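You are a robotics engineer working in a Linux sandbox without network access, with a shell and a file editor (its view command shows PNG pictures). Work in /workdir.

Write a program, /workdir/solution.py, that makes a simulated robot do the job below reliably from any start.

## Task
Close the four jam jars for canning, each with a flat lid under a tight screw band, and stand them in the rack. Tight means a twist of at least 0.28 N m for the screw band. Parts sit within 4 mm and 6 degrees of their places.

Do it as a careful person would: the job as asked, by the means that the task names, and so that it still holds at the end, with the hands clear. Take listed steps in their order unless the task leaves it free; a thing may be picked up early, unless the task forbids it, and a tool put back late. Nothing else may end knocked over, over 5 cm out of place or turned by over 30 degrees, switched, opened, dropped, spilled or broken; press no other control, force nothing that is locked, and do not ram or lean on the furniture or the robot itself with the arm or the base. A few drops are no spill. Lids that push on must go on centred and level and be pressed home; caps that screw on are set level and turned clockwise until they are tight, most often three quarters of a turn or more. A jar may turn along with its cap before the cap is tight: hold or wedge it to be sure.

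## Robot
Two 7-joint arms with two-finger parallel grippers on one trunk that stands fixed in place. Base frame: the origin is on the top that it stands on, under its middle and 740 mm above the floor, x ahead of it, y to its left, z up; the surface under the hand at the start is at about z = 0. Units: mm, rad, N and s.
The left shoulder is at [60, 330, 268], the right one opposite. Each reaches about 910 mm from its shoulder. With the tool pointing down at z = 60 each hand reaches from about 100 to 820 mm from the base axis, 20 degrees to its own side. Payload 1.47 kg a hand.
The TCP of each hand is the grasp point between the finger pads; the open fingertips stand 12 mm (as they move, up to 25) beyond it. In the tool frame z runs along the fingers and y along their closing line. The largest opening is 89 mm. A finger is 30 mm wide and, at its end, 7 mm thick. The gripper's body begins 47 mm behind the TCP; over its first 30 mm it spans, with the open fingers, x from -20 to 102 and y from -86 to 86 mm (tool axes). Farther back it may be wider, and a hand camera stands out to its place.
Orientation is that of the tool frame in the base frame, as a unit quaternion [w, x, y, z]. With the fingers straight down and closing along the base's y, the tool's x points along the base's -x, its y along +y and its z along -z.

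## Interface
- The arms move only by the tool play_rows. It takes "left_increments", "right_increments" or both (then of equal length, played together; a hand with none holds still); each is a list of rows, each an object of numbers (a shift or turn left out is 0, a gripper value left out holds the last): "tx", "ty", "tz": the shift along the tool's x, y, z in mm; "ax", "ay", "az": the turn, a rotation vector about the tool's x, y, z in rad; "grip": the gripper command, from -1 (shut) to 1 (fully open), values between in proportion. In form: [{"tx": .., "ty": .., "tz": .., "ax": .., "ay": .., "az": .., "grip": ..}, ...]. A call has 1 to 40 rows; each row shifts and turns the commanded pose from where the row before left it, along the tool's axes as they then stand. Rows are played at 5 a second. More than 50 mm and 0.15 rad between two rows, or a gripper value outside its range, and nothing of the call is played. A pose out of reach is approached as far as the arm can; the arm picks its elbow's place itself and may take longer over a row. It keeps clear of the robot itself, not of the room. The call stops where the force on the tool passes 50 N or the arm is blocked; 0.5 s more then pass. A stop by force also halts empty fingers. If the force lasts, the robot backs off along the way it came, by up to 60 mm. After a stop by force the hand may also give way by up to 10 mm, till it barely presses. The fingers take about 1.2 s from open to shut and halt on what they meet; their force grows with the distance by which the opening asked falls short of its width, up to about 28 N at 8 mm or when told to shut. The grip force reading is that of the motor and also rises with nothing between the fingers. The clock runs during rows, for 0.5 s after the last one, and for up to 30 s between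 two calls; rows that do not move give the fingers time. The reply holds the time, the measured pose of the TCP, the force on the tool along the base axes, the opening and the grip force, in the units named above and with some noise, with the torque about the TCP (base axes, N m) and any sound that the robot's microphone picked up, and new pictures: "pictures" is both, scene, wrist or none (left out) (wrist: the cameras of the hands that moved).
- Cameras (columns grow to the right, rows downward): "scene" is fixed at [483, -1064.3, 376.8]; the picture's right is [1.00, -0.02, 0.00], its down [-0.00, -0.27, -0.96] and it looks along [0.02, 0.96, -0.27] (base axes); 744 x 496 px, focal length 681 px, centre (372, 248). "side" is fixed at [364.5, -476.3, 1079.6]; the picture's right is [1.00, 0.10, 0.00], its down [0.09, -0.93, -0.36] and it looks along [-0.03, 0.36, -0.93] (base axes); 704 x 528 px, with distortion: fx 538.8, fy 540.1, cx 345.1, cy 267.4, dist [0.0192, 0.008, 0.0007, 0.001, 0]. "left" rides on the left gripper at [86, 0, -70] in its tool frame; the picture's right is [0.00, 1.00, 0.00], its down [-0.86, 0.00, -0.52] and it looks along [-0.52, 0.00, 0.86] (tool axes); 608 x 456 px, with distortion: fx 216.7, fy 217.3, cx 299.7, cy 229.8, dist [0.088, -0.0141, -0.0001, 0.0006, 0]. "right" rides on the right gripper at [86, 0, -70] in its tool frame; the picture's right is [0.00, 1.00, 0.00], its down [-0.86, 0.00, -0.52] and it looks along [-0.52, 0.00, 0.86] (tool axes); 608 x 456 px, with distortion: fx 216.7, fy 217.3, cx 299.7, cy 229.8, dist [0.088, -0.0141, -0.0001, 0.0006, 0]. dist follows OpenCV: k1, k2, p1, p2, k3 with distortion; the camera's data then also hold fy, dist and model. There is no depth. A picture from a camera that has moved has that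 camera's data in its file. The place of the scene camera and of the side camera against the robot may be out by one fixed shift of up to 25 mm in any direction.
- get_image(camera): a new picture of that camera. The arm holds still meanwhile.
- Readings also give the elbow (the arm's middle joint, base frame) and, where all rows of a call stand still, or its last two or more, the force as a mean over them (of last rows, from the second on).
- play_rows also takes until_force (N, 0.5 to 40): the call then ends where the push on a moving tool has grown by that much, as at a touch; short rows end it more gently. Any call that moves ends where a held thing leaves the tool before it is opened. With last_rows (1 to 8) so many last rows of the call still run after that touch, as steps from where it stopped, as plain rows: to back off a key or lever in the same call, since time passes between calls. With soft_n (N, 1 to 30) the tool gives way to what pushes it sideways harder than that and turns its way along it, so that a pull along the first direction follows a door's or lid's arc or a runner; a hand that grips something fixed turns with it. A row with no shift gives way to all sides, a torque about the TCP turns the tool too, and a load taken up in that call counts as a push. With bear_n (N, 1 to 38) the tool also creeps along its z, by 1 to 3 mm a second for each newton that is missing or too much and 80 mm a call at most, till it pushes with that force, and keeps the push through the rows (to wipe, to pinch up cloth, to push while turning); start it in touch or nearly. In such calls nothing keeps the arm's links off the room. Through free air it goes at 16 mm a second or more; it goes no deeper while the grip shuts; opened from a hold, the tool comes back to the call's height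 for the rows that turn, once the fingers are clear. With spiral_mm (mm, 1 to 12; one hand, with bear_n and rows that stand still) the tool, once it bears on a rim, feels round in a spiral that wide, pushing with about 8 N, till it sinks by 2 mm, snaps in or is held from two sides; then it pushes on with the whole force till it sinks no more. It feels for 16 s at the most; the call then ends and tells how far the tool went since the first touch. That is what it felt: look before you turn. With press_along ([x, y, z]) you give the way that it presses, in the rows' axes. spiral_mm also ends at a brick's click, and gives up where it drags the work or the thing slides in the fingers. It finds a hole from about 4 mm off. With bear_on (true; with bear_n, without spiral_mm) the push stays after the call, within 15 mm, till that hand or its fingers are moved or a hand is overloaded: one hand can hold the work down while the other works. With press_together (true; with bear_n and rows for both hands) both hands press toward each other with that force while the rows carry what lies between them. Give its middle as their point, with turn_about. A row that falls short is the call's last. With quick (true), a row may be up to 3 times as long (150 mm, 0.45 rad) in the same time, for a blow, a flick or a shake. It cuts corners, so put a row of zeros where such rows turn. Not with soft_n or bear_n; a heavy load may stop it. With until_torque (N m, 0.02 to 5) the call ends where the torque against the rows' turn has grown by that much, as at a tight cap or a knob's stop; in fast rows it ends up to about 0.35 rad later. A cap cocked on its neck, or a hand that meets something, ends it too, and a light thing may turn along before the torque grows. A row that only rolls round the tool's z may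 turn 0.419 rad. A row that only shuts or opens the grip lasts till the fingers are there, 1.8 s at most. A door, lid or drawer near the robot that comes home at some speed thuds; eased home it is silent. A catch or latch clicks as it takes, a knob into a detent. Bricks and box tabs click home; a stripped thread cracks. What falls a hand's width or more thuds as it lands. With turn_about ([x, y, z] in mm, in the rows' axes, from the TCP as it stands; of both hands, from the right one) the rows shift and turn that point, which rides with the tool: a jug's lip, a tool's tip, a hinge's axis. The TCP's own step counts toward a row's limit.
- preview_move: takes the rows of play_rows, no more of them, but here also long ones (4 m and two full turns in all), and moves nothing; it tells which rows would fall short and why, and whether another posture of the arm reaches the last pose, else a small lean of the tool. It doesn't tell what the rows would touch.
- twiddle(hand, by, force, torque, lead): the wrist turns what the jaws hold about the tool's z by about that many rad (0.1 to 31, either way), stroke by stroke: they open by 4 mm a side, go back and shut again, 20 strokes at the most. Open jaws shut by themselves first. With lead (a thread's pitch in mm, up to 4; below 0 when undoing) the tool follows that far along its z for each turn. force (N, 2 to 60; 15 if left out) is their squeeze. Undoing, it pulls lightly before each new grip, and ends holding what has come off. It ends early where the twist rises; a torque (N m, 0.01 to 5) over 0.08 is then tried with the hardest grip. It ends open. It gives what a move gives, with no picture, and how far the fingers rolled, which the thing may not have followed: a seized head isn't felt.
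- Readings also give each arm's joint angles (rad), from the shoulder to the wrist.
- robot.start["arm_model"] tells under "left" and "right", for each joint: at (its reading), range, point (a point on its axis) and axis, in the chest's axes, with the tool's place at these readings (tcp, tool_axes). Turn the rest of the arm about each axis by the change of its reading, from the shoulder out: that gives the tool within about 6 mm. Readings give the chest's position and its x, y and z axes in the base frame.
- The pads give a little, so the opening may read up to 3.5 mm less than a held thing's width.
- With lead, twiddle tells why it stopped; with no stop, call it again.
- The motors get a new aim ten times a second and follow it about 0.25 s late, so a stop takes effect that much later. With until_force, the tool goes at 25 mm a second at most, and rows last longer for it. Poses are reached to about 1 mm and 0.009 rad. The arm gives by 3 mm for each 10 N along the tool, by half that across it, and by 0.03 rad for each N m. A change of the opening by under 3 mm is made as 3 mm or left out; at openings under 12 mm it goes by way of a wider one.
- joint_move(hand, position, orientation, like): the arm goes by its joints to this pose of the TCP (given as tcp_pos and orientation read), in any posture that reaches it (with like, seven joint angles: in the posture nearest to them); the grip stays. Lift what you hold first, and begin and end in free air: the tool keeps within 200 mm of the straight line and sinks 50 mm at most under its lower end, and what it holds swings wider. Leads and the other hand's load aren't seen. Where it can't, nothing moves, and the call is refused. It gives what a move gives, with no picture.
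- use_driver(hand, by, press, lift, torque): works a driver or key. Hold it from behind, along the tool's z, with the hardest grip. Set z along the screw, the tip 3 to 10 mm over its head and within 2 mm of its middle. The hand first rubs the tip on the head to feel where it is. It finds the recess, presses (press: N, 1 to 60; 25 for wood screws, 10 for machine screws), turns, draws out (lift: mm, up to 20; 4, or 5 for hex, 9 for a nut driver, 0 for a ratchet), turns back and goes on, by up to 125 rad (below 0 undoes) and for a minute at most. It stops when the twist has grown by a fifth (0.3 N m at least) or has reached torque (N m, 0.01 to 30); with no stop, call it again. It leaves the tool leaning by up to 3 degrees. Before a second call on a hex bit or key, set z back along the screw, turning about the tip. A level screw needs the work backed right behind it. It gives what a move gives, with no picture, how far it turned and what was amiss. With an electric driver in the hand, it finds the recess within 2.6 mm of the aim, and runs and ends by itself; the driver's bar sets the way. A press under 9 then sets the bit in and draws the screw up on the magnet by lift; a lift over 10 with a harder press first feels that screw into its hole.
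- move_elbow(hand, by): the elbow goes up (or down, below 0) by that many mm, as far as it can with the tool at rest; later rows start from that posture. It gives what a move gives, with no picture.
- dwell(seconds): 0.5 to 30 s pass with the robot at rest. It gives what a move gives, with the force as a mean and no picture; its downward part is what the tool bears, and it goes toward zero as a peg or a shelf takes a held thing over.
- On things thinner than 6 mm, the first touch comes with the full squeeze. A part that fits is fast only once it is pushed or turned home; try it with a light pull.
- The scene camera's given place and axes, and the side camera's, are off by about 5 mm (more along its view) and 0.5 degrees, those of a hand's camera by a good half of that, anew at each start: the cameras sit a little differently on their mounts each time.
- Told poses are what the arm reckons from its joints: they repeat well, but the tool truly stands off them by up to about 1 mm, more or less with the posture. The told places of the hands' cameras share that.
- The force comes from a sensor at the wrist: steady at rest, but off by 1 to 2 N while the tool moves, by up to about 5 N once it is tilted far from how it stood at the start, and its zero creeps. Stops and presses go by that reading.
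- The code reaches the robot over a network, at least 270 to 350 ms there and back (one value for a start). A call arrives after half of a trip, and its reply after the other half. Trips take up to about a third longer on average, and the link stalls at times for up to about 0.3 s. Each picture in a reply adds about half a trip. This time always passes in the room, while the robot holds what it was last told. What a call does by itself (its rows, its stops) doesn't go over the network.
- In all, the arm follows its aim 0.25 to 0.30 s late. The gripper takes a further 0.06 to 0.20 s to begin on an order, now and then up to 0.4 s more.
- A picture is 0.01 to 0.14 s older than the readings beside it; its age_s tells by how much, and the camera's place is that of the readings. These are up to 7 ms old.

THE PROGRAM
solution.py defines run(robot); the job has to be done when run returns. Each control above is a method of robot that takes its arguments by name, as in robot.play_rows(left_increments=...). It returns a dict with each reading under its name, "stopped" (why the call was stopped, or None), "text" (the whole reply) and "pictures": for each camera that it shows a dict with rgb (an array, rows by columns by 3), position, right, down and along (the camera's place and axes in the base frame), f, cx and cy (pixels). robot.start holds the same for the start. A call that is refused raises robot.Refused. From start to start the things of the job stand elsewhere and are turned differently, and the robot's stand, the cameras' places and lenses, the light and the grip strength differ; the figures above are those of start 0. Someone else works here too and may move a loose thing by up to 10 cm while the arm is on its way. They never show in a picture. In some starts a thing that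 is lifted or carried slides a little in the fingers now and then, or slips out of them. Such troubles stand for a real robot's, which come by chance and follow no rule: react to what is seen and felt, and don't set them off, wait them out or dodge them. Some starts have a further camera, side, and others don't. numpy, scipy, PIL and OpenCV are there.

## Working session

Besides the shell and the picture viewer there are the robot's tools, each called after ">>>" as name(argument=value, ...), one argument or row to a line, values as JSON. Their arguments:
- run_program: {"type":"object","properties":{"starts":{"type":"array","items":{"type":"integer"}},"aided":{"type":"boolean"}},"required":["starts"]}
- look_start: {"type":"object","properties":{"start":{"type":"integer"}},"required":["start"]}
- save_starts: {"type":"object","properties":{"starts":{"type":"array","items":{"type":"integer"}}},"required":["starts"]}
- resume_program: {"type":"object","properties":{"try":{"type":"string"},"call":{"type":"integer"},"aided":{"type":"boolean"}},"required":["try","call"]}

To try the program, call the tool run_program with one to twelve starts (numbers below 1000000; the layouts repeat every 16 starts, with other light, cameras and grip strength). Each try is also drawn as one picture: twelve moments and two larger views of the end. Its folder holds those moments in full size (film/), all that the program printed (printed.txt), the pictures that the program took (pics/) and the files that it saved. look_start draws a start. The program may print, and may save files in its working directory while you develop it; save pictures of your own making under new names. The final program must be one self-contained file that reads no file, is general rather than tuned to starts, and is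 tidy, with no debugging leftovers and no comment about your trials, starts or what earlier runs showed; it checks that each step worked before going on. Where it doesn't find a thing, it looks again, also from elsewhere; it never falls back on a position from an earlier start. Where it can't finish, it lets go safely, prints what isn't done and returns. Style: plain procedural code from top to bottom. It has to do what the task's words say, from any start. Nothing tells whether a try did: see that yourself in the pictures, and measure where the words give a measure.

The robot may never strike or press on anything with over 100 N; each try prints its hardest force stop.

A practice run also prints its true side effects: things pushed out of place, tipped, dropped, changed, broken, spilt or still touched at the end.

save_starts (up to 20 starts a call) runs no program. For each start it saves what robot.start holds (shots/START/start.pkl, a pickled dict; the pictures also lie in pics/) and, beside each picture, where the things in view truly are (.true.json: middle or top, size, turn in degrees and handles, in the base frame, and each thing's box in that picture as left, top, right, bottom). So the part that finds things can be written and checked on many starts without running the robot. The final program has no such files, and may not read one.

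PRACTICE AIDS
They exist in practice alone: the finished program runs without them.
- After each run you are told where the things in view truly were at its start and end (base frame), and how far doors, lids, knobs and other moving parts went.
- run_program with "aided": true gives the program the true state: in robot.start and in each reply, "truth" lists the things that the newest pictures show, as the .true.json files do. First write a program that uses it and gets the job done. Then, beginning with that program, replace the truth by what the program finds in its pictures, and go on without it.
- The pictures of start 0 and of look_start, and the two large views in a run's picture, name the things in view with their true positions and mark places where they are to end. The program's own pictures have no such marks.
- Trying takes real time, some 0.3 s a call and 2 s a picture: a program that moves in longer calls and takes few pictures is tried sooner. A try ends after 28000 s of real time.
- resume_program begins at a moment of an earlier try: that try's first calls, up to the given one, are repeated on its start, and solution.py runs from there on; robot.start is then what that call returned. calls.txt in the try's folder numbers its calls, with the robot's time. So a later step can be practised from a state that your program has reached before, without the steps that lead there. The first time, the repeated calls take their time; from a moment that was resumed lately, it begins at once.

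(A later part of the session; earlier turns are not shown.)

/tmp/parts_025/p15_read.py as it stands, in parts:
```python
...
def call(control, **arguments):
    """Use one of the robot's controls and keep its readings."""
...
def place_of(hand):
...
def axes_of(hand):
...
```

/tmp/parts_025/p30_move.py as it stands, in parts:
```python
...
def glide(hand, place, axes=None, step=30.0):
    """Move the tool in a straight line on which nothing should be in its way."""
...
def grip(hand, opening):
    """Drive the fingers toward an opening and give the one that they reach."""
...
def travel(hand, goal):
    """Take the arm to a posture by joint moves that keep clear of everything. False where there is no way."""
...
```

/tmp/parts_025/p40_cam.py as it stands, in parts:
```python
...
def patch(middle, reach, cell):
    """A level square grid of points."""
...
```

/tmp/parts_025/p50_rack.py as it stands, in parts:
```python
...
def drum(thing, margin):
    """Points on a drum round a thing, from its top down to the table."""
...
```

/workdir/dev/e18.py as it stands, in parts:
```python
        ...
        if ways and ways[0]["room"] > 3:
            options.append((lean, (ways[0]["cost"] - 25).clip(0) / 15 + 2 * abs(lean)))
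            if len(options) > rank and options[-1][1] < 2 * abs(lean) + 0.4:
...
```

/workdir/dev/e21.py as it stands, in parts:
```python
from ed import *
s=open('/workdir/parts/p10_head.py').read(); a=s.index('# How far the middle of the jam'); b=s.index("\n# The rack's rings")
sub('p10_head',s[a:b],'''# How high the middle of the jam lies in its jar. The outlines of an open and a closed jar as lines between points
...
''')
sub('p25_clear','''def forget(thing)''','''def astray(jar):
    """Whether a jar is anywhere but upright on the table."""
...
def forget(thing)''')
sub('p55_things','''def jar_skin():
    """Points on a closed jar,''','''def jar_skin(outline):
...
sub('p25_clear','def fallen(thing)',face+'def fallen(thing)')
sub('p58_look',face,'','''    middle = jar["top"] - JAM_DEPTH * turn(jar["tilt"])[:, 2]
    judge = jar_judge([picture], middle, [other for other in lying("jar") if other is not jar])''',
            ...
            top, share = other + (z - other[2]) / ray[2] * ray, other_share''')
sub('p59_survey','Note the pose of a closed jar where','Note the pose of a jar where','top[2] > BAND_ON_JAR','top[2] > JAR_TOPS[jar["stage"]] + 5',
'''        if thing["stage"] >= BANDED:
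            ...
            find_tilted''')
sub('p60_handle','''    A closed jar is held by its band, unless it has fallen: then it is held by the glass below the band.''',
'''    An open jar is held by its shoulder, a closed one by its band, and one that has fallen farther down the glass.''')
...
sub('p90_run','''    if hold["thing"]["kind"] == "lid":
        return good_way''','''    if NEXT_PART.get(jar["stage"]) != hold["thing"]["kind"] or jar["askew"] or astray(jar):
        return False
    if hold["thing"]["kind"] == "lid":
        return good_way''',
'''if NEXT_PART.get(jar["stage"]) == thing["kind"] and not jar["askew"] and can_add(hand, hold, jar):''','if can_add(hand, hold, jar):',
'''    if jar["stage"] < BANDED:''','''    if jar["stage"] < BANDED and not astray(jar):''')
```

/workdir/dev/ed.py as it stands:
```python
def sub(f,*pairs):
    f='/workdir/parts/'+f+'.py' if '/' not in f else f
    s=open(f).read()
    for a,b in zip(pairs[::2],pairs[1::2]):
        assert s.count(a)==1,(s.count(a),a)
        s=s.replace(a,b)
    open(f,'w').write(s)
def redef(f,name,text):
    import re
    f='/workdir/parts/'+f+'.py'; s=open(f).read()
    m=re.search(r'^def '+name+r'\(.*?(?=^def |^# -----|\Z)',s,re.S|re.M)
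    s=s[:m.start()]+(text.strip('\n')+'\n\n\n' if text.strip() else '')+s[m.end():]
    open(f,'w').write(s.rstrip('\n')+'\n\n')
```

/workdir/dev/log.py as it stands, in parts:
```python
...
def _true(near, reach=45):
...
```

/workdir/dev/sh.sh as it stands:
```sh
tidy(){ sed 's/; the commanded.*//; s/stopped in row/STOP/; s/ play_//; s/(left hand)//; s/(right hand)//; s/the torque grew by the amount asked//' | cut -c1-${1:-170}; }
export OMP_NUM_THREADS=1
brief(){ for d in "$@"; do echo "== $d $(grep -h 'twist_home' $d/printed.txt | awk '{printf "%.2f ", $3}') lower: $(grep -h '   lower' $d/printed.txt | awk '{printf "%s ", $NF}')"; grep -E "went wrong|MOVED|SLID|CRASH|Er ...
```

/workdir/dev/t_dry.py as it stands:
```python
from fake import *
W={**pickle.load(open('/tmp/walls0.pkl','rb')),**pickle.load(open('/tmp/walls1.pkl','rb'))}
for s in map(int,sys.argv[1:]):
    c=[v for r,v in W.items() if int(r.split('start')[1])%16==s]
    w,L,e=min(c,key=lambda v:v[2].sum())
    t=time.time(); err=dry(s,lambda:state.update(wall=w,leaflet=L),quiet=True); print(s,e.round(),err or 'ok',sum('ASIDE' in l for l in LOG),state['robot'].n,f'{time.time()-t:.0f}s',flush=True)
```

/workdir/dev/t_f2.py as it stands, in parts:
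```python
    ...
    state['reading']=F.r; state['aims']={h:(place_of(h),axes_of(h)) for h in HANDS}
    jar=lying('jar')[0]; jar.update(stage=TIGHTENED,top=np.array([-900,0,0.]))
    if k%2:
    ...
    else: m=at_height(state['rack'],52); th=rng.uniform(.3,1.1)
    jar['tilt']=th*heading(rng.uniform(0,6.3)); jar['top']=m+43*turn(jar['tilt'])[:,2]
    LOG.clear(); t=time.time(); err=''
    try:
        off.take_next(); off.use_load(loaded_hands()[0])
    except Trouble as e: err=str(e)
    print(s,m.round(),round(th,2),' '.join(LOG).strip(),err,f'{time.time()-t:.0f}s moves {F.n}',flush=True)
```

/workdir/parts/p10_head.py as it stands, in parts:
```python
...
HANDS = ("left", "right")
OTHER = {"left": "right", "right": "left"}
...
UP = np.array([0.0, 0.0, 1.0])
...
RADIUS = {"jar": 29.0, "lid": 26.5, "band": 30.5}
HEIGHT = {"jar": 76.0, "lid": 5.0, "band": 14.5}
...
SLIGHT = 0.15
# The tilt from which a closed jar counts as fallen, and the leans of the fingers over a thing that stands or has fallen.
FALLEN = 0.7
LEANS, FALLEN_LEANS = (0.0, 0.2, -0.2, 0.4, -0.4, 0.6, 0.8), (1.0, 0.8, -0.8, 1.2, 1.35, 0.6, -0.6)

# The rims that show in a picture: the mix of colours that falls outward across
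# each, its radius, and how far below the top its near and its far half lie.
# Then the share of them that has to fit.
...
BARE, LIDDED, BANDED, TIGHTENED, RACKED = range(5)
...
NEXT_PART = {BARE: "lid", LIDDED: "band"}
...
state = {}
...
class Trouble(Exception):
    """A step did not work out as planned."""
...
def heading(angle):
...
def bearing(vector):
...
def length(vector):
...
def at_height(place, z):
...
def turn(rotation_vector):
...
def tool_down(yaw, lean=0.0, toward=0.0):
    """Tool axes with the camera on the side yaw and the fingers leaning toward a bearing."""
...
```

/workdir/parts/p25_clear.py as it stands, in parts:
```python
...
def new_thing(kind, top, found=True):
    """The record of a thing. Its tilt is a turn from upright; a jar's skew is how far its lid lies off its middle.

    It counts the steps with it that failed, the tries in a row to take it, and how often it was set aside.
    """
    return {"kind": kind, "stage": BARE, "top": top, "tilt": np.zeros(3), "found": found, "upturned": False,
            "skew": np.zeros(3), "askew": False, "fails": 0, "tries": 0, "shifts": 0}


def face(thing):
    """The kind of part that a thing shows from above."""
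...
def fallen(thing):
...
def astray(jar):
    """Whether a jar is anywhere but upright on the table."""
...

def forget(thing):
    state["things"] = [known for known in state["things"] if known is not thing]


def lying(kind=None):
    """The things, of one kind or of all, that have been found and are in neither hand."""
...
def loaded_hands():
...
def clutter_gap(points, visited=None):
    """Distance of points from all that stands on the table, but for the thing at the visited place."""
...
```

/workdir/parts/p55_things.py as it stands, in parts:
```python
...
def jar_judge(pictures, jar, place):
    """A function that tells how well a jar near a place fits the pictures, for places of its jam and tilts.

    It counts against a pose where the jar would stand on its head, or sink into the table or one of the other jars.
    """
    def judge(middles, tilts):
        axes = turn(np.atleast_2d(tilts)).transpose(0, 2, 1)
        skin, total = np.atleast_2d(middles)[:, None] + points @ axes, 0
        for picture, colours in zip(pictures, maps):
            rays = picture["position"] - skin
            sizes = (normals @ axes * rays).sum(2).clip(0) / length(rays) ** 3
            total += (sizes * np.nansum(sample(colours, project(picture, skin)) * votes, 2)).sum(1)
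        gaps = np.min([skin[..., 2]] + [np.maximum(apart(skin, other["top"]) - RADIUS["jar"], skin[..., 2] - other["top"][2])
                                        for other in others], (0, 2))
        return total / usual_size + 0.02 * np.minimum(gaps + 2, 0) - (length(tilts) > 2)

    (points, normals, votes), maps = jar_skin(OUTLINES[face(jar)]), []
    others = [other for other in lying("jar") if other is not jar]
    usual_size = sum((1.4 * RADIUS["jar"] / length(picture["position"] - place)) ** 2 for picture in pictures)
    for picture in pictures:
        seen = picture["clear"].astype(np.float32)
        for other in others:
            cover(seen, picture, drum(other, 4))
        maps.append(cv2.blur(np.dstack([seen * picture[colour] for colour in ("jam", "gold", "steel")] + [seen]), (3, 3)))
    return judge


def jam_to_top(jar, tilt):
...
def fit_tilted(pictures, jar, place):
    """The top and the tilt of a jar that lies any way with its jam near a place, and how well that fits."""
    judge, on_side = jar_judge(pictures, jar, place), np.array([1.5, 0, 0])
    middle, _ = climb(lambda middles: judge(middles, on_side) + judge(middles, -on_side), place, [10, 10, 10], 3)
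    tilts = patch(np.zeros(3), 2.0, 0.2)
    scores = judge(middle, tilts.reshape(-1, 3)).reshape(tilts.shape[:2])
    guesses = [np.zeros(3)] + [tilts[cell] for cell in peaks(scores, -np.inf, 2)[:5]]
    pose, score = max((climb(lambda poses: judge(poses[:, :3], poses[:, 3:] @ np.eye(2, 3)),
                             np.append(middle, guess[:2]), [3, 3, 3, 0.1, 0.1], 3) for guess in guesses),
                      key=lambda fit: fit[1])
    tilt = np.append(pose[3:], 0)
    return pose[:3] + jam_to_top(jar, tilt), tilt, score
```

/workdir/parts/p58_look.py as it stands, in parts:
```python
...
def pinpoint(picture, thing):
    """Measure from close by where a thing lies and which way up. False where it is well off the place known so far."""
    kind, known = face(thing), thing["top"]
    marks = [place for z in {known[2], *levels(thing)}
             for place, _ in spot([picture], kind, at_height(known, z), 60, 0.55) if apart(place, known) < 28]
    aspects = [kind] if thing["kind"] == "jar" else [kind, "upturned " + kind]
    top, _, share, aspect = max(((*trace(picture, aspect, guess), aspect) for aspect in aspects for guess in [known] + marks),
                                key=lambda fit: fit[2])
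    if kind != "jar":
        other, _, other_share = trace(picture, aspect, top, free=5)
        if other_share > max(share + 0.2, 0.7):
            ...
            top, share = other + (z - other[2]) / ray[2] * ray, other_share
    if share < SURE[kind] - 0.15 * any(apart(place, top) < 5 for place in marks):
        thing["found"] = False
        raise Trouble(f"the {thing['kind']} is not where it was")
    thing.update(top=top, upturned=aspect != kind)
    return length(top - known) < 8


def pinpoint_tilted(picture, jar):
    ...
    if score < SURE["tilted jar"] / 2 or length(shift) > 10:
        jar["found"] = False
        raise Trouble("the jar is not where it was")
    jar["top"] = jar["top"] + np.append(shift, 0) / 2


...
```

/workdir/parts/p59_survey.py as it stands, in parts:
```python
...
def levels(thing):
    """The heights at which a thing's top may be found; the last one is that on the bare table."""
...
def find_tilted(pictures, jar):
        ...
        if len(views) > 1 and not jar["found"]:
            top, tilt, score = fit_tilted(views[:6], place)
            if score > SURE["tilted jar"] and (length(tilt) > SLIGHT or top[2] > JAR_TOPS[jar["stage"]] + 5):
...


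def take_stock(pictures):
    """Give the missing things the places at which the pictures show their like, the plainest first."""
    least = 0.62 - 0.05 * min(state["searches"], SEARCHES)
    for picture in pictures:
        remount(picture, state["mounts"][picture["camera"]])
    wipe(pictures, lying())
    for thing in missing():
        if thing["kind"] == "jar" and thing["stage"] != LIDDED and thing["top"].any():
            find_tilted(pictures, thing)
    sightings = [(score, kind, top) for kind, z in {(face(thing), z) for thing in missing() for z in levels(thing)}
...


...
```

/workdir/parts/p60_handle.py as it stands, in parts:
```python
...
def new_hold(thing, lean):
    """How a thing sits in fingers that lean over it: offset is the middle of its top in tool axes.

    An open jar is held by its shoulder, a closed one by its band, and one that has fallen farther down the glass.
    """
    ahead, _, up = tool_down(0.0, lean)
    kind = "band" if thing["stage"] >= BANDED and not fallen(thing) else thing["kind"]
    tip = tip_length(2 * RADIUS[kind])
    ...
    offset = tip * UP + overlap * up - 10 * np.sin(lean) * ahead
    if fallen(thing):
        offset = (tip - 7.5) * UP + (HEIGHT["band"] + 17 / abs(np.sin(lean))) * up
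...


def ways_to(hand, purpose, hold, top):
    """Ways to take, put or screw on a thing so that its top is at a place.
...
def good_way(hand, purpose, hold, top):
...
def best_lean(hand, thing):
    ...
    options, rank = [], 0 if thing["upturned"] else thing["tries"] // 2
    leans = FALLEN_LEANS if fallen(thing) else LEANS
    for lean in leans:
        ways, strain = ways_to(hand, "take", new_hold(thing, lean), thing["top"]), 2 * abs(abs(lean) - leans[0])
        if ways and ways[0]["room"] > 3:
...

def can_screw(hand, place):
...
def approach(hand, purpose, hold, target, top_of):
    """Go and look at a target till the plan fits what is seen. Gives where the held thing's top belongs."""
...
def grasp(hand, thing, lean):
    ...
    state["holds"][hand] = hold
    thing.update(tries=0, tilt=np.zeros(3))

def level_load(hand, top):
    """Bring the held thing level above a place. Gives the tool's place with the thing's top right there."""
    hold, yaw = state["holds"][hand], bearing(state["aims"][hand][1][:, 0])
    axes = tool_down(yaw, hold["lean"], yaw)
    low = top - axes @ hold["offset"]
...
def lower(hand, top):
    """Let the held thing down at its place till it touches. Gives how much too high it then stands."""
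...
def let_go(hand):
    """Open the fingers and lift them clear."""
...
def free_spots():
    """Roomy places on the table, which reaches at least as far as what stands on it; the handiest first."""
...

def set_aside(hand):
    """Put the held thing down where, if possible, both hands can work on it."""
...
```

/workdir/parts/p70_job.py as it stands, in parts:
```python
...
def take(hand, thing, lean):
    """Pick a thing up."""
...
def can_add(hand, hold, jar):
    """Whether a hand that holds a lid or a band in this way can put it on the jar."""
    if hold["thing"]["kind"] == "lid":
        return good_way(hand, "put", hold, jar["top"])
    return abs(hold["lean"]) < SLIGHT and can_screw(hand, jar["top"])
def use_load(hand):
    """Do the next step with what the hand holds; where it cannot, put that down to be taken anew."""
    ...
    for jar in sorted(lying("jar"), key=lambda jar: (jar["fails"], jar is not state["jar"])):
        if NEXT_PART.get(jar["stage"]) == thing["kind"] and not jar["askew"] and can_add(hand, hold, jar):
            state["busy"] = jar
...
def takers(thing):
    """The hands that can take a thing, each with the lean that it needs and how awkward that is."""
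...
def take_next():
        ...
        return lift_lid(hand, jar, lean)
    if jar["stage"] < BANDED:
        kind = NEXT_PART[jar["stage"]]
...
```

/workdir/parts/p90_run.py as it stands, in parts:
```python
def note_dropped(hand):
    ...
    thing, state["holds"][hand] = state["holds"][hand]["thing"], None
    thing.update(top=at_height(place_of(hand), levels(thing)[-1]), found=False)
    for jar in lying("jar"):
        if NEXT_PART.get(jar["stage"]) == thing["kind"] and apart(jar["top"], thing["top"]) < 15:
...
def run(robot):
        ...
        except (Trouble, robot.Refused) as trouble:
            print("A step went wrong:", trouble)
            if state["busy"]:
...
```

```bash
cd /workdir/dev; source sh.sh; grep -n "def can_add\|def note_dropped\|def take_next" ../parts/*; cat > e22.py <<'EOF'
from ed import *
sub('p70_job','''    if hold["thing"]["kind"] == "lid":
        return good_way''','''    if NEXT_PART.get(jar["stage"]) != hold["thing"]["kind"] or jar["askew"] or astray(jar):
        return False
    if hold["thing"]["kind"] == "lid":
        return good_way''',
'''if NEXT_PART.get(jar["stage"]) == thing["kind"] and not jar["askew"] and can_add(hand, hold, jar):''','if can_add(hand, hold, jar):',
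'''    if jar["stage"] < BANDED:''','''    if jar["stage"] < BANDED and not astray(jar):''')
sub('p25_clear','''    It counts the steps with it that failed, the tries in a row to take it, and how often it was set aside.''',
'''    It counts the steps with it that failed, the tries in a row to take it, the times in a row that it got lost,
    and how often it was set aside.''','"tries": 0, "shifts": 0}','"tries": 0, "losses": 0, "shifts": 0}',
'''def forget(thing)''','''def lose(thing):
    thing.update(found=False, losses=thing["losses"] + 1)


def forget(thing)''')
sub('p58_look','        thing["found"] = False\n','        lose(thing)\n','        jar["found"] = False\n','        lose(jar)\n',
'thing.update(top=top, upturned=aspect != kind)','thing.update(top=top, upturned=aspect != kind, losses=0)')
sub('p60_handle','thing.update(tries=0, tilt','thing.update(tries=0, losses=0, tilt')
sub('p59_survey','''        if thing["kind"] == "jar" and thing["stage"] != LIDDED and thing["top"].any():
''','''        if thing["stage"] >= BANDED or face(thing) == "jar" and thing["losses"] > (0 if state["searches"] else 1):
''','fit_tilted(views[:6], place)','fit_tilted(views[:6], jar, place)',
'''    """Give the missing things the places at which the pictures show their like, the plainest first."""''',
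'''    """Give the missing things the places at which the pictures show their like, the plainest first.

    An open jar looks much alike from all sides, so it is taken to stand upright till that has proved wrong.
    """''')
sub('p90_run','''    thing.update(top=at_height(place_of(hand), levels(thing)[-1]), found=False)
''','''    thing["top"] = at_height(place_of(hand), levels(thing)[-1])
    lose(thing)
''')
EOF
python e22.py
cat > drop2.py <<'EOF'

# ================================================================ development: drop open jars on purpose, lift every lid again
_rng = np.random.default_rng()
_take_next = take_next
def take_next():
    jars = [j for j in lying("jar") if j["stage"] == BARE and not j.get("drops")]
    if jars and not any(j.get("drops") and j["stage"] == BARE and j["fails"] < 6 or j["askew"] for j in state["things"]):
        jar = jars[0]; jar["drops"] = 1; hand, lean, _ = min(takers(jar), key=lambda o: o[2]); state["jar"] = jar; state["busy"] = None
        take(hand, jar, lean); hold = state["holds"][hand]
        for _ in range(30):
            spots = free_spots(); place = spots[_rng.integers(min(len(spots), 4))]
            ways = ways_to(hand, "take", hold, at_height(place, 180))
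            if ways and travel(hand, ways[0]["postures"][0]): break
        glide(hand, place_of(hand) - _rng.uniform(30, 90) * UP, turn(_rng.uniform(0.2, 0.6) * heading(_rng.uniform(0, 6.3))) @ axes_of(hand))
        print("DROP", place_of(hand), f"tilt {np.arccos(-axes_of(hand)[2,2]):.2f}")
        grip(hand, 76); call("dwell", seconds=1); jar["fails"] = -2
        raise Trouble("dropped on purpose")
    return _take_next()
_open_jars = open_jars
def open_jars(): return [j for j in _open_jars() if j["stage"] == BARE and j["fails"] < 6 or j["askew"]]
_put_lid = put_lid
def put_lid(hand, jar):
    _put_lid(hand, jar)
    if not jar.get("relifted"):
        jar.update(relifted=True, askew=True); jar["top"] = jar["top"] - _rng.choice([0, 2.0]) * UP
_lifts_jar = lifts_jar
def lifts_jar(hand):
    r = _lifts_jar(hand); print("   LIFTS", r); return r
_find_tilted = find_tilted
def find_tilted(pictures, jar):
    _find_tilted(pictures, jar); print("   TILTED", jar["found"], jar["top"], np.round(turn(jar["tilt"])[:, 2], 2).tolist(), _true(jar["top"], 60 if jar["found"] else 150))
SEARCHES = 2
EOF
(timeout 570 python t_dry.py 4 & timeout 570 python t_dry.py 15; wait) 2>&1 | tail; cd ..; python dev/build.py log drop2
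```

```text
../parts/p70_job.py:196:def can_add(hand, hold, jar):
../parts/p70_job.py:233:def take_next():
../parts/p90_run.py:2:def note_dropped(hand):
15 [-15. -12. -10.] ok 3 134 20s
4 [-10. -22. -48.] ok 4 121 28s
2134 lines
```

>>> run_program(
  starts=[1,3,7,14],
  aided=true,
)

```text
start 1: the program ran to its end; ended at 586 s after 312 calls; force stops 0; side effects: none; picture: runs/026_start1/film.png
truly, at the start (base frame, mm): canning rack middle [398.0, 79.0, 27.0], turned -179.0 degrees; strawberry jam jar middle [226.0, -135.0, 38.0], turned 156.0 degrees; flat lid middle [110.0, 48.0, 22.0], turned 0.0 degrees; strawberry jam jar middle [611.0, 171.0, 38.0], turned -77.0 degrees; flat lid middle [690.0, 48.0, 22.0], turned 0.0 degrees; strawberry jam jar middle [354.0, -151.0, 38.0], turned 11.0 degrees; flat lid middle [110.0, -48.0, 22.0], turned 0.0 degrees; strawberry jam jar middle [589.0, -85.0, 38.0], turned 78.0 degrees; flat lid middle [690.0, -48.0, 22.0], turned 0.0 degrees; screw band middle [-2.0, 206.0, 7.0], turned -167.0 degrees; screw band middle [839.0, 33.0, 7.0], turned 169.0 degrees; screw band middle [221.0, -19.0, 7.0], turned 56.0 degrees; screw band middle [800.0, -108.0, 7.0], turned -1.0 degrees; leaflet middle [418.0, 339.0, 133.0], turned 2.0 degrees
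truly, at the end (base frame, mm): canning rack middle [398.0, 79.0, 27.0], turned -179.0 degrees; strawberry jam jar middle [342.0, -62.0, 29.0], turned 155.0 degrees; flat lid middle [587.0, -78.0, 76.0], turned -43.0 degrees; strawberry jam jar middle [448.0, -217.0, 38.0], turned 109.0 degrees; flat lid middle [354.0, -152.0, 76.0], turned 83.0 degrees; strawberry jam jar middle [354.0, -152.0, 38.0], turned 11.0 degrees; flat lid middle [466.0, -91.0, 2.0], turned 119.0 degrees; strawberry jam jar middle [586.0, -78.0, 38.0], turned 78.0 degrees; flat lid middle [447.0, -217.0, 76.0], turned -36.0 degrees; screw band middle [-2.0, 206.0, 7.0], turned -167.0 degrees; screw band middle [839.0, 33.0, 7.0], turned 169.0 degrees; screw band middle [221.0, -19.0, 7.0], turned 56.0 degrees; screw band middle [800.0, -108.0, 7.0], turned -1.0 degrees; leaflet middle [418.0, 339.0, 133.0], turned 2.0 degrees

start 3: the program ran to its end; ended at 597 s after 329 calls; force stops 0; side effects: none; picture: runs/026_start3/film.png
truly, at the start (base frame, mm): canning rack middle [380.0, -202.0, 27.0], turned 47.0 degrees; strawberry jam jar middle [217.0, 112.0, 38.0], turned 47.0 degrees; flat lid middle [182.0, 27.0, 22.0], turned -45.0 degrees; strawberry jam jar middle [301.0, -372.0, 38.0], turned 166.0 degrees; flat lid middle [592.0, -383.0, 22.0], turned -45.0 degrees; strawberry jam jar middle [-57.0, -145.0, 38.0], turned -137.0 degrees; flat lid middle [115.0, -41.0, 22.0], turned -45.0 degrees; strawberry jam jar middle [483.0, -346.0, 38.0], turned 15.0 degrees; flat lid middle [525.0, -451.0, 22.0], turned -45.0 degrees; screw band middle [71.0, 176.0, 7.0], turned -52.0 degrees; screw band middle [464.0, -521.0, 7.0], turned 45.0 degrees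; screw band middle [141.0, -219.0, 7.0], turned -74.0 degrees; screw band middle [613.0, -527.0, 7.0], turned 174.0 degrees; leaflet middle [524.0, 41.0, 133.0], turned -48.0 degrees
truly, at the end (base frame, mm): canning rack middle [380.0, -202.0, 27.0], turned 47.0 degrees; strawberry jam jar middle [269.0, 62.0, 38.0], turned -100.0 degrees; flat lid middle [136.0, 50.0, 2.0], turned -51.0 degrees; strawberry jam jar middle [301.0, -372.0, 38.0], turned 166.0 degrees; flat lid middle [226.0, -61.0, 76.0], turned 47.0 degrees; strawberry jam jar middle [225.0, -61.0, 38.0], turned -131.0 degrees; flat lid middle [269.0, 60.0, 76.0], turned 68.0 degrees; strawberry jam jar middle [307.0, -102.0, 29.0], turned 165.0 degrees; flat lid middle [301.0, -372.0, 76.0], turned -151.0 degrees; screw band middle [71.0, 176.0, 7.0], turned -52.0 degrees; screw band middle [464.0, -521.0, 7.0], turned 45.0 degrees; screw band middle [141.0, -219.0, 7.0], turned -74.0 degrees; screw band middle [613.0, -527.0, 7.0], turned 174.0 degrees; leaflet middle [524.0, 41.0, 133.0], turned -48.0 degrees

start 7: the program ran to its end; ended at 283 s after 142 calls; force stops 0; side effects: none; picture: runs/026_start7/film.png
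truly, at the start (base frame, mm): canning rack middle [353.0, -150.0, 27.0], turned -34.0 degrees; strawberry jam jar middle [236.0, 136.0, 38.0], turned 122.0 degrees; flat lid middle [182.0, 27.0, 22.0], turned -45.0 degrees; strawberry jam jar middle [572.0, -272.0, 38.0], turned -25.0 degrees; flat lid middle [592.0, -383.0, 22.0], turned -45.0 degrees; strawberry jam jar middle [279.0, -339.0, 38.0], turned 25.0 degrees; flat lid middle [115.0, -41.0, 22.0], turned -45.0 degrees; strawberry jam jar middle [449.0, -362.0, 38.0], turned 173.0 degrees; flat lid middle [525.0, -451.0, 22.0], turned -45.0 degrees; screw band middle [95.0, 180.0, 7.0], turned 36.0 degrees; screw band middle [674.0, -422.0, 7.0], turned 104.0 degrees; screw band middle [147.0, -247.0, 7.0], turned -151.0 degrees; screw band middle [678.0, -562.0, 7.0], turned -150.0 degrees; leaflet middle [667.0, -54.0, 133.0], turned -46.0 degrees
truly, at the end (base frame, mm): canning rack middle [352.0, -151.0, 27.0], turned -35.0 degrees; strawberry jam jar middle [236.0, 136.0, 38.0], turned 122.0 degrees; flat lid middle [182.0, 27.0, 22.0], turned -45.0 degrees; strawberry jam jar middle [572.0, -272.0, 38.0], turned -25.0 degrees; flat lid middle [592.0, -383.0, 22.0], turned -45.0 degrees; strawberry jam jar middle [468.0, -38.0, 29.0], turned 25.0 degrees; flat lid middle [115.0, -41.0, 22.0], turned -45.0 degrees; strawberry jam jar middle [449.0, -362.0, 38.0], turned 173.0 degrees; flat lid middle [525.0, -451.0, 22.0], turned -45.0 degrees; screw band middle [95.0, 180.0, 7.0], turned 36.0 degrees; screw band middle [674.0, -422.0, 7.0], turned 104.0 degrees; screw band middle [147.0, -247.0, 7.0], turned -151.0 degrees; screw band middle [678.0, -562.0, 7.0], turned -150.0 degrees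; leaflet middle [667.0, -54.0, 133.0], turned -46.0 degrees

start 14: the program ran to its end; ended at 427 s after 238 calls; force stops 0; side effects: none; picture: runs/026_start14/film.png
truly, at the start (base frame, mm): canning rack middle [388.0, 76.0, 27.0], turned -135.0 degrees; strawberry jam jar middle [527.0, 231.0, 38.0], turned 78.0 degrees; flat lid middle [593.0, 313.0, 22.0], turned -135.0 degrees; strawberry jam jar middle [146.0, 66.0, 38.0], turned -155.0 degrees; flat lid middle [182.0, -98.0, 22.0], turned -135.0 degrees; strawberry jam jar middle [575.0, 465.0, 38.0], turned -91.0 degrees; flat lid middle [525.0, 380.0, 22.0], turned -135.0 degrees; strawberry jam jar middle [254.0, 218.0, 38.0], turned -118.0 degrees; flat lid middle [115.0, -30.0, 22.0], turned -135.0 degrees; screw band middle [795.0, 344.0, 7.0], turned 95.0 degrees; screw band middle [285.0, -82.0, 7.0], turned 142.0 degrees; screw band middle [316.0, 319.0, 7.0], turned -51.0 degrees; screw band middle [-4.0, -199.0, 7.0], turned -134.0 degrees; leaflet middle [646.0, 18.0, 133.0], turned -130.0 degrees
truly, at the end (base frame, mm): canning rack middle [388.0, 76.0, 27.0], turned -135.0 degrees; strawberry jam jar middle [527.0, 231.0, 38.0], turned 78.0 degrees; flat lid middle [527.0, 231.0, 76.0], turned -158.0 degrees; strawberry jam jar middle [228.0, 93.0, 29.0], turned 157.0 degrees; flat lid middle [182.0, -98.0, 22.0], turned -135.0 degrees; strawberry jam jar middle [287.0, -127.0, 38.0], turned 141.0 degrees; flat lid middle [255.0, 219.0, 76.0], turned -46.0 degrees; strawberry jam jar middle [254.0, 218.0, 38.0], turned -118.0 degrees; flat lid middle [288.0, -128.0, 76.0], turned -50.0 degrees; screw band middle [795.0, 344.0, 7.0], turned 95.0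 degrees; screw band middle [294.0, -10.0, 7.0], turned -139.0 degrees; screw band middle [316.0, 319.0, 7.0], turned -51.0 degrees; screw band middle [-4.0, -199.0, 7.0], turned -134.0 degrees; leaflet middle [646.0, 18.0, 133.0], turned -130.0 degrees
```

```bash
cd /workdir; source dev/sh.sh; for s in 1 3 7 14; do echo "=== $s"; grep -E "DROP |TILTED|went wrong|TAKE .* jar|CRASH|Error|SET_ASIDE|LIFTS|LIFT_LID" runs/026_start$s/printed.txt | sed 's/(real.*//; s/A step went wrong/!/' | cut -c1-150 | uniq -c | head -40; done
```

```text
=== 1
      1 TAKE left jar[608. 174.  76.] 0.0 
      1 DROP [585.8  29.6 124.8] tilt 0.49
      1 !: dropped on purpose
      1 !: the jar is not where it was
      1    TILTED True [607.7 139.1  23.6] [0.29, 0.95, -0.15] [('jar', [597.0, 104.0, 29.0], 91, -15.0)]
      1 TAKE left jar[607.7 139.1  23.6] 1.2 
      1 SET_ASIDE left 
      1 LIFT_LID right jar[ 447.  -216.6   76.3] 0.0 
      1    LIFTS True
      1 LIFT_LID right jar[ 352.9 -150.8   78.3] 0.0 
      1    LIFTS False
      1 TAKE right jar[584. -81.  76.] 0.0 
      1 !: the jar slipped in the right hand
      1 LIFT_LID right jar[585.8 -78.   76.3] 0.0 
      1    LIFTS False
      1 TAKE left jar[ 230. -150.   76.] 0.0 
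      1 DROP [ 269.6 -105.4  151.4] tilt 0.40
      1 !: dropped on purpose
      1 !: the jar is not where it was
      1    TILTED True [356.1 -26.5  22.8] [0.38, 0.91, -0.19] [('jar', [342.0, -62.0, 29.0], 91, 155.0), ('lid', [336.0, -65.0, 230.0], 0, 139.0)]
      1 SET_ASIDE left 
      7 !: neither hand can get at a jar
=== 3
      1 TAKE right jar[218. 114.  76.] 0.0 
      1 DROP [271.5  60.2 139.8] tilt 0.28
      1 !: dropped on purpose
      1 !: the jar is not where it was
      1    TILTED True [205.5 -37.1  27.1] [-0.52, -0.85, -0.07] [('jar', [225.0, -5.0, 29.0], 91, -32.0), ('lid', [227.0, 6.0, 231.0], 1, -177.0)]
      1 SET_ASIDE left 
      1 TAKE left jar[205.5 -37.1  27.1] 1.2 
      1 SET_ASIDE left 
      1 LIFT_LID right jar[269.4  60.7  78.3] 0.0 
      1    LIFTS True
      1 TAKE right jar[ 482. -345.   76.] 0.0 
      1 DROP [344.2 -31.  138.2] tilt 0.49
      1 !: dropped on purpose
      1 !: the jar is not where it was
      1    TILTED True [ 298.  -136.4   24.1] [-0.26, -0.94, -0.19] [('jar', [307.0, -102.0, 29.0], 91, 165.0), ('lid', [308.0, -93.0, 230.0], 0, -154.0)]
      1 !: neither hand can get at a jar
      1 LIFT_LID right jar[ 301.6 -369.7   78.3] 0.0 
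      1    LIFTS False
      1 TAKE right jar[ -43. -132.   76.] 0.2 
      1 SET_ASIDE right 
      1 !: the lid is not where it was
      1 LIFT_LID left jar[226.9 -59.8  76.3] 0.0 
      1    LIFTS False
      6 !: neither hand can get at a jar
=== 7
      1 TAKE right jar[ 281. -339.   76.] 0.2 
      1 DROP [391.9  -0.9 160.7] tilt 0.44
      1 !: dropped on purpose
      1 TAKE right jar[467. -36.  76.] 0.0 
      1 !: the jar is not where it was
      1    TILTED True [481.9 -73.   23.6] [0.38, -0.91, -0.17] [('jar', [467.0, -40.0, 29.0], 91, 26.0)]
      1 TAKE left jar[481.9 -73.   23.6] 1.35 
      1 SET_ASIDE left 
      1 !: there is no room to put the jar down
      1 SET_ASIDE left 
      1 !: there is no room to put the jar down
      1 SET_ASIDE left 
      1 !: there is no room to put the jar down
      1 SET_ASIDE left 
      1 !: there is no room to put the jar down
      1 SET_ASIDE left 
      1 !: there is no room to put the jar down
      1 SET_ASIDE left 
      1 !: there is no room to put the jar down
      1 SET_ASIDE left 
      1 !: there is no room to put the jar down
      1 SET_ASIDE left 
      1 !: there is no room to put the jar down
      1 SET_ASIDE left 
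      1 !: there is no room to put the jar down
      1 SET_ASIDE left 
      1 !: there is no room to put the jar down
      1 SET_ASIDE left 
      1 !: there is no room to put the jar down
      1 SET_ASIDE left 
      1 !: there is no room to put the jar down
      1 SET_ASIDE left 
      1 !: there is no room to put the jar down
      1 SET_ASIDE left 
      1 !: there is no room to put the jar down
      1 SET_ASIDE left 
      1 !: there is no room to put the jar down
      1 SET_ASIDE left 
      1 !: there is no room to put the jar down
      1 SET_ASIDE left 
=== 14
      1 TAKE left jar[572. 462.  76.] 0.0 
      1 DROP [ 300.7 -165.1  156.4] tilt 0.44
      1 !: dropped on purpose
      1 LIFT_LID left jar[ 287.7 -127.7   76.3] 0.0 
      1    LIFTS True
      1 TAKE right jar[149.  69.  76.] 0.0 
      1 DROP [195.8  -0.5 163.7] tilt 0.38
      1 !: dropped on purpose
      1 !: the jar is not where it was
      1    TILTED True [242.5 128.4  24.7] [0.38, 0.92, -0.11] [('jar', [228.0, 93.0, 29.0], 91, 157.0)]
      1 !: neither hand can get at a jar
      1 LIFT_LID right jar[253.9 217.4  76.3] 0.0 
      1    LIFTS True
      1 LIFT_LID left jar[526.8 230.9  78.3] 0.0 
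      1    LIFTS True
      6 !: neither hand can get at a jar
```

```bash
cd /workdir/dev; source sh.sh; cat > e23.py <<'EOF'
from ed import *
sub('p55_things','(length(tilts) > 2)','(length(tilts) > 1.61)','patch(np.zeros(3), 2.0, 0.2)','patch(np.zeros(3), 1.6, 0.2)',
 'where the jar would stand on its head, or sink','where the jar would point downward, or sink')
sub('p10_head','(1.0, 0.8, -0.8, 1.2, 1.35, 0.6, -0.6)','(1.0, 0.8, -0.8, 1.15, 1.28, 0.6, -0.6)')
sub('/workdir/dev/t_f2.py','stage=TIGHTENED,','stage=(TIGHTENED,BARE)[k//2%2],','if k%2:','if k%4:',"m+43*turn(jar['tilt'])[:,2]","m+(38 if jar['stage']==BARE else 43)*turn(jar['tilt'])[:,2]","print(s,","print(s,jar['stage'],")
EOF
python e23.py; python t_f3.py 150 | sed 's/np.float64//g' | cut -c1-100; (timeout 500 python t_f2.py 1 24 & timeout 500 python t_f2.py 2 24; wait) 2>&1 | cut -c1-120
```

```text
(54, 55, 56) [233. -51.  40.] 3 [275. -19.  33.] 1.57 [0.88 0.48 0.  ] 1.07 [((1.6), (1.07)), ((1.6)
(57, 58, 59) [233. -45.  40.] 2 [274. -20.  30.] 1.6 [ 0.89  0.45 -0.03] 1.14 [((0.5), (0.69)), ((1.
(57, 58, 59) [ 494. -120.   40.] 2 [ 488. -114.   49.] 1.22 [-0.87  0.37  0.34] -0.01 [((0.5), (-0.1
(57, 58, 59) [ 542. -108.   40.] 2 [ 488. -114.   49.] 1.22 [-0.87  0.37  0.34] -0.01 [((0.5), (-0.1
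(61, 62, 63) [227. -48.  40.] 3 [274. -17.  32.] 1.6 [ 0.86  0.51 -0.03] 1.1 [((1.6), (1.1)), ((1.6)
(65, 66, 67) [227. -48.  40.] 3 [275. -18.  31.] 1.6 [ 0.87  0.48 -0.03] 1.1 [((1.6), (1.1)), ((1.6)
(65, 66, 67) [ 494. -120.   40.] 1 [ 473. -102.   66.] 1.42 [-0.84  0.52  0.16] 0.08 [((0.2), (-0.01
13 4 [392.  66.  52.] 0.54 L:jar(371,57) >rack  1s moves 2
7 3 [ 353. -150.   52.] 1.06 L:jar(382,-173)@1.1 >ASIDE  1s moves 6
4 3 [241.  70.  29.] 1.57 R:jar(198,75)@1.0 >ASIDE  1s moves 9
8 3 [390. 229.  29.] 1.57 L:jar(413,265)@1.1 >ASIDE  1s moves 6
10 0 [212. 177.  29.] 1.57  neither hand can get at a jar 1s moves 0
15 0 [268. -47.  29.] 1.57 L:lid(110,-48) >(179,-133)  3s moves 3
3 0 [356.   8.  29.] 1.57 R:lid(525,-451) >(301,-372)  2s moves 4
8 0 [348. 202.  29.] 1.57 L:jar(186,-186)@-0.2 >ASIDE  3s moves 6
14 4 [388.  76.  52.] 0.55 L:jar(377,55) >rack  1s moves 3
1 4 [398.  79.  52.] 0.41 L:jar(407,93) >rack  1s moves 2
7 3 [ 538. -154.   29.] 1.57  neither hand can get at a jar 1s moves 0
12 3 [ 248. -277.   29.] 1.57 R:jar(289,-289)@1.0 >ASIDE  1s moves 5
7 0 [ 512. -113.   29.] 1.57  neither hand can get at a jar 1s moves 0
1 0 [ 444. -156.   29.] 1.57 L:lid(690,48) >(611,171)  2s moves 4
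14 0 [ 297. -280.   29.] 1.57 L:lid(525,380) >(575,465)  2s moves 3
8 4 [ 417. -111.   52.] 0.67 R:jar(401,-132) >rack  1s moves 5
15 0 [228.  99.  29.] 1.57 L:lid(110,-48) >(179,-133)  3s moves 3
11 3 [576. -80.  29.] 1.57 R:jar(569,-122)@1.1 >ASIDE  1s moves 4
3 4 [ 380. -202.   52.] 0.51 L:jar(362,-213) >rack  1s moves 3
12 0 [ 251. -336.   29.] 1.57  neither hand can get at a jar 1s moves 0
9 3 [569. 128.  29.] 1.57  neither hand can get at a jar 1s moves 0
13 0 [237. 249.  29.] 1.57 L:jar(207,223)@1.3 >ASIDE  2s moves 4
9 0 [478.   5.  29.] 1.57 L:lid(560,416) >(413,519)  2s moves 4
8 3 [ 417. -111.   52.] 0.85  neither hand can get at a jar 1s moves 0
3 3 [ 219. -143.   29.] 1.57  neither hand can get at a jar 1s moves 0
3 0 [268. -12.  29.] 1.57 R:lid(525,-451) >(301,-372)  2s moves 4
12 3 [295. 284.  52.] 0.77  neither hand can get at a jar 1s moves 0
4 0 [ 206. -142.   29.] 1.57 R:jar(94,-192)@-0.4 >ASIDE  3s moves 4
6 3 [ 369. -128.   29.] 1.57 R:jar(328,-113)@-0.8 >ASIDE  1s moves 7
12 0 [365.  16.  29.] 1.57  neither hand can get at a jar 1s moves 0
13 4 [392.  66.  52.] 0.47 L:jar(398,84) >rack  1s moves 2
2 3 [590. 206.  29.] 1.57 L:jar(604,164)@1.3 >ASIDE  1s moves 7
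11 0 [ 378. -346.   29.] 1.57 L:jar(59,86) >ASIDE  3s moves 7
12 0 [315.  85.  29.] 1.57 R:jar(339,113)@1.3 >ASIDE  3s moves 7
2 0 [ 390. -276.   29.] 1.57 L:jar(167,222)@0.4 >ASIDE  3s moves 7
12 3 [295. 284.  52.] 0.88  neither hand can get at a jar 1s moves 0
6 3 [288. 347.  29.] 1.57 L:jar(331,345)@1.0 >ASIDE  1s moves 5
15 0 [571.  33.  29.] 1.57 L:lid(110,-48) >(179,-133)  3s moves 3
7 3 [ 353. -150.   52.] 1.08  neither hand can get at a jar 1s moves 0
6 3 [ 292. -170.   29.] 1.57 R:jar(301,-127)@-0.8 >ASIDE  1s moves 6
2 0 [543. 139.  29.] 1.57 L:jar(167,222)@0.4 >ASIDE  3s moves 7
8 0 [253. 327.  29.] 1.57 L:jar(240,291)@1.0 >ASIDE  2s moves 6
4 0 [527. -94.  29.] 1.57  neither hand can get at a jar 2s moves 0
9 4 [449. 193.  52.] 0.39 L:jar(464,188) >rack  1s moves 3
5 3 [256. 164.  29.] 1.57 R:jar(295,147)@1.0 >ASIDE  1s moves 8
13 0 [512. 274.  29.] 1.57 L:jar(141,212)@-0.4 >ASIDE  3s moves 3
14 0 [208.  -4.  29.] 1.57 L:lid(525,380) >(575,465)  2s moves 3
6 0 [337. 349.  29.] 1.57 R:jar(-95,-195)@0.2 >ASIDE  3s moves 11
```

```bash
cd /workdir/dev; source sh.sh; cat > e24.py <<'EOF'
from ed import *
s=open('/workdir/parts/p10_head.py').read(); a=s.index('# The tilt from which a closed jar'); b=s.index("\n# The rims that show")
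sub('p10_head',s[a:b],'''# The leans of the fingers against a thing's axis that are tried where it stands upright, and where it has fallen.
LEANS = (0.0, 0.2, -0.2, 0.4, -0.4, 0.6, 0.8)
FALLEN_LEANS = (0.0, 0.2, -0.2, 0.4, -0.4, -0.8, 0.9, 1.05, 1.2, 1.45, -1.45, 1.75, -1.75)
''')
redef('p25_clear','fallen','')
sub('p60_handle','''    An open jar is held by its shoulder, a closed one by its band, and one that has fallen farther down the glass.
    """
''','''    An open jar is held by its shoulder and a closed one by its band; a fallen one may be held across its glass.
    """
    across = thing["tilt"].any() and abs(lean) > 0.7
''','and not fallen(thing)','and not across','    if fallen(thing):','    if across:',
'''    leans = FALLEN_LEANS if fallen(thing) else LEANS
    for lean in leans:''','''    for lean in FALLEN_LEANS if thing["tilt"].any() else LEANS:''','2 * abs(abs(lean) - leans[0])','2 * abs(lean)',
'''    """Bring the held thing level above a place. Gives the tool's place with the thing's top right there."""
    hold, yaw = state["holds"][hand], bearing(state["aims"][hand][1][:, 0])
    axes = tool_down(yaw, hold["lean"], yaw)''','''    """Bring the held thing above a place, lying as it is to lie. Gives the tool's place with its top right there."""
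    hold = state["holds"][hand]
    tilt = turn(hold["thing"]["tilt"])
    yaw = bearing(state["aims"][hand][1][:, 1] @ tilt) + np.pi / 2
    axes = tilt @ tool_down(yaw, hold["lean"], yaw)''')
redef('p60_handle','set_aside','''
def standing_place(hand, hold):
    """The held thing as it would stand on a free spot where, if possible, both hands can work on it, or None."""
    thing = dict(hold["thing"], tilt=np.zeros(3))
    best, most, later = None, -1, new_hold(thing, 0.0)
    for rank, spot in enumerate(free_spots()):
        top = at_height(spot, levels(thing)[-1])
        if most < (3 if rank < 8 else 0) and good_way(hand, "put", dict(hold, thing=thing), top):
            able = [can_screw(h, top) if later["by"] == "jar" else good_way(h, "take", later, top)
                    for h in (hand, OTHER[hand])]
            if able[0] + 2 * able[1] > most:
                best, most = dict(thing, top=top), able[0] + 2 * able[1]
    return best


def lying_place(hand, hold):
    """A jar that cannot be stood up from this hold as it would lie where it can be taken at a better slant, or None."""
    for spot, tilt in itertools.product(free_spots(), np.pi / 2 * heading(np.arange(8) * np.pi / 4)):
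        jar = dict(hold["thing"], tilt=tilt, top=at_height(spot, RADIUS["jar"]) + jam_to_top(hold["thing"], tilt))
        if (clutter_gap(drum(jar, 0)).min() > 15 and good_way(hand, "put", dict(hold, thing=jar), jar["top"])
                and any(good_way(h, "take", new_hold(jar, 1.05), jar["top"]) for h in HANDS)):
            return jar
    return None


def set_aside(hand):
    """Put the held thing down on a free spot, from which it can be taken anew."""
    hold = state["holds"][hand]
    thing, aim = hold["thing"], standing_place(hand, hold) or abs(hold["lean"]) > 1 and lying_place(hand, hold)
    if not aim:
        raise Trouble(f"there is no room to put the {thing['kind']} down")
    thing["tilt"] = aim["tilt"]
    approach(hand, "put", hold, None, lambda: aim["top"])
    if clutter_gap(drum(aim, 0)).min() < 8 or lower(hand, aim["top"]) > 10:
        state["stands"].append((at_height(aim["top"], HEIGHT["band"]), 20))
        raise Trouble(f"the place for the {thing['kind']} is not free")
    let_go(hand)
    thing.update(top=at_height(thing["top"], aim["top"][2]), shifts=thing["shifts"] + 1)
''')
sub('/workdir/dev/t_f2.py',"        off.take_next(); off.use_load(loaded_hands()[0])","""        state['jar']=jar
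        for _ in range(3):
            if jar['tilt'].any(): off.take_next(); off.use_load(loaded_hands()[0])""")
EOF
python e24.py; grep -n "fallen\|FALLEN" ../parts/*; (timeout 500 python t_f2.py 1 24 & timeout 500 python t_f2.py 2 24; wait) 2>&1 | sed 's/jar//g; s/moves.*//' | cut -c1-120
```

```text
../parts/p10_head.py:50:# The leans of the fingers against a thing's axis that are tried where it stands upright, and where it has fallen.
../parts/p10_head.py:52:FALLEN_LEANS = (0.0, 0.2, -0.2, 0.4, -0.4, -0.8, 0.9, 1.05, 1.2, 1.45, -1.45, 1.75, -1.75)
../parts/p60_handle.py:7:    An open jar is held by its shoulder and a closed one by its band; a fallen one may be held across its glass.
../parts/p60_handle.py:55:    for lean in FALLEN_LEANS if thing["tilt"].any() else LEANS:
13 4 [392.  66.  52.] 0.54 L:(371,57) >rack  1s 
7 4 [ 353. -150.   52.] 1.06 R:(382,-173)@0.4 >rack  1s 
4 3 [241.  70.  29.] 1.57 R:(198,75)@-0.8 >ASIDE  2s 
8 3 [390. 229.  29.] 1.57 L:(413,265)@1.1 >ASIDE  1s 
15 0 [268. -47.  29.] 1.57 R:(234,-29)@-0.8 >ASIDE  2s 
3 0 [356.   8.  29.] 1.57 L:(332,-22)@-0.8 >ASIDE  2s 
14 4 [388.  76.  52.] 0.55 L:(377,55) >rack  1s 
10 0 [212. 177.  29.] 1.57 L:(203,214)@-1.8 >ASIDE R:(225,16)@-0.8 >ASIDE  7s 
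12 3 [ 248. -277.   29.] 1.57 R:(289,-289)@0.9 >ASIDE  1s 
8 0 [348. 202.  29.] 1.57 L:(384,214)@0.9 >ASIDE  3s 
1 4 [398.  79.  52.] 0.41 L:(407,93) >rack  1s 
7 0 [ 512. -113.   29.] 1.57 R:(505,-75)@1.4 >ASIDE L:(360,46)@-0.8 >ASIDE  7s 
7 3 [ 538. -154.   29.] 1.57 R:(541,-110)@-1.4 >ASIDE L:(360,42)@-0.8 >ASIDE  4s 
14 0 [ 297. -280.   29.] 1.57 R:(306,-316)@0.9 >ASIDE  2s 
8 4 [ 417. -111.   52.] 0.67 R:(401,-132) >rack  1s 
1 0 [ 444. -156.   29.] 1.57 R:(475,-176)@-0.8 >ASIDE  2s 
11 3 [576. -80.  29.] 1.57 R:(569,-122)@1.2 >ASIDE  1s 
15 0 [228.  99.  29.] 1.57 R:(198,75)@-0.8 >ASIDE  3s 
3 4 [ 380. -202.   52.] 0.51 L:(362,-213) >rack  1s 
9 3 [569. 128.  29.] 1.57  neither hand can get at a  1s 
12 0 [ 251. -336.   29.] 1.57 R:(218,-355)@1.4 >ASIDE L:(329,-28)@1.1 >ASIDE  6s 
13 0 [237. 249.  29.] 1.57 L:(207,223)@1.4 >ASIDE L:(194,16)@1.2 >ASIDE  7s 
9 0 [478.   5.  29.] 1.57 L:(470,-32)@1.8 >ASIDE R:(330,-178)@-0.8 >ASIDE  6s 
8 4 [ 417. -111.   52.] 0.85 R:(405,-80) >rack  1s 
3 0 [268. -12.  29.] 1.57 L:(244,-42)@0.9 >ASIDE  2s 
12 4 [295. 284.  52.] 0.77 R:(299,254) >rack  1s 
6 3 [ 369. -128.   29.] 1.57 R:(328,-113)@-0.8 >ASIDE  1s 
3 3 [ 219. -143.   29.] 1.57 L:(200,-181)@-1.4 >ASIDE L:(255,-108)@-0.8 >ASIDE  4s 
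11 0 [ 378. -346.   29.] 1.57 R:(416,-342)@-0.8 >ASIDE  2s 
4 0 [ 206. -142.   29.] 1.57 L:(208,-180)@1.2 >ASIDE  2s 
2 0 [ 390. -276.   29.] 1.57 R:(361,-250)@-0.8 >ASIDE  2s 
12 3 [295. 284.  52.] 0.88  neither hand can get at a  1s 
6 3 [288. 347.  29.] 1.57 L:(331,345)@-0.8 >ASIDE  1s 
12 0 [365.  16.  29.] 1.57 R:(366,-21)@-1.4 >ASIDE L:(329,-28)@1.1 >ASIDE  7s 
13 4 [392.  66.  52.] 0.47 L:(398,84) >rack  1s 
2 3 [590. 206.  29.] 1.57 L:(604,164)@-0.8 >ASIDE  1s 
2 0 [543. 139.  29.] 1.57 L:(570,112)@-1.4 >ASIDE R:(345,-193)@-0.8 >ASIDE  6s 
4 0 [527. -94.  29.] 1.57  neither hand can get at a  2s 
12 0 [315.  85.  29.] 1.57 R:(339,113)@1.2 >ASIDE  3s 
9 4 [449. 193.  52.] 0.39 L:(464,188) >rack  1s 
5 3 [256. 164.  29.] 1.57 R:(295,147)@-0.8 >ASIDE  1s 
15 0 [571.  33.  29.] 1.57 R:(534,22)@-0.8 >ASIDE  2s 
7 4 [ 353. -150.   52.] 1.08 L:(329,-120) >rack  1s 
14 0 [208.  -4.  29.] 1.57 L:(201,-42)@1.1 >ASIDE  2s 
6 3 [ 292. -170.   29.] 1.57 R:(301,-127)@-0.8 >ASIDE  2s 
8 0 [253. 327.  29.] 1.57 L:(240,291)@-0.8 >ASIDE  2s 
6 0 [337. 349.  29.] 1.57 L:(374,352)@-0.8 >ASIDE  3s 
13 0 [512. 274.  29.] 1.57 L:(549,272)@-0.8 >ASIDE  2s 
```

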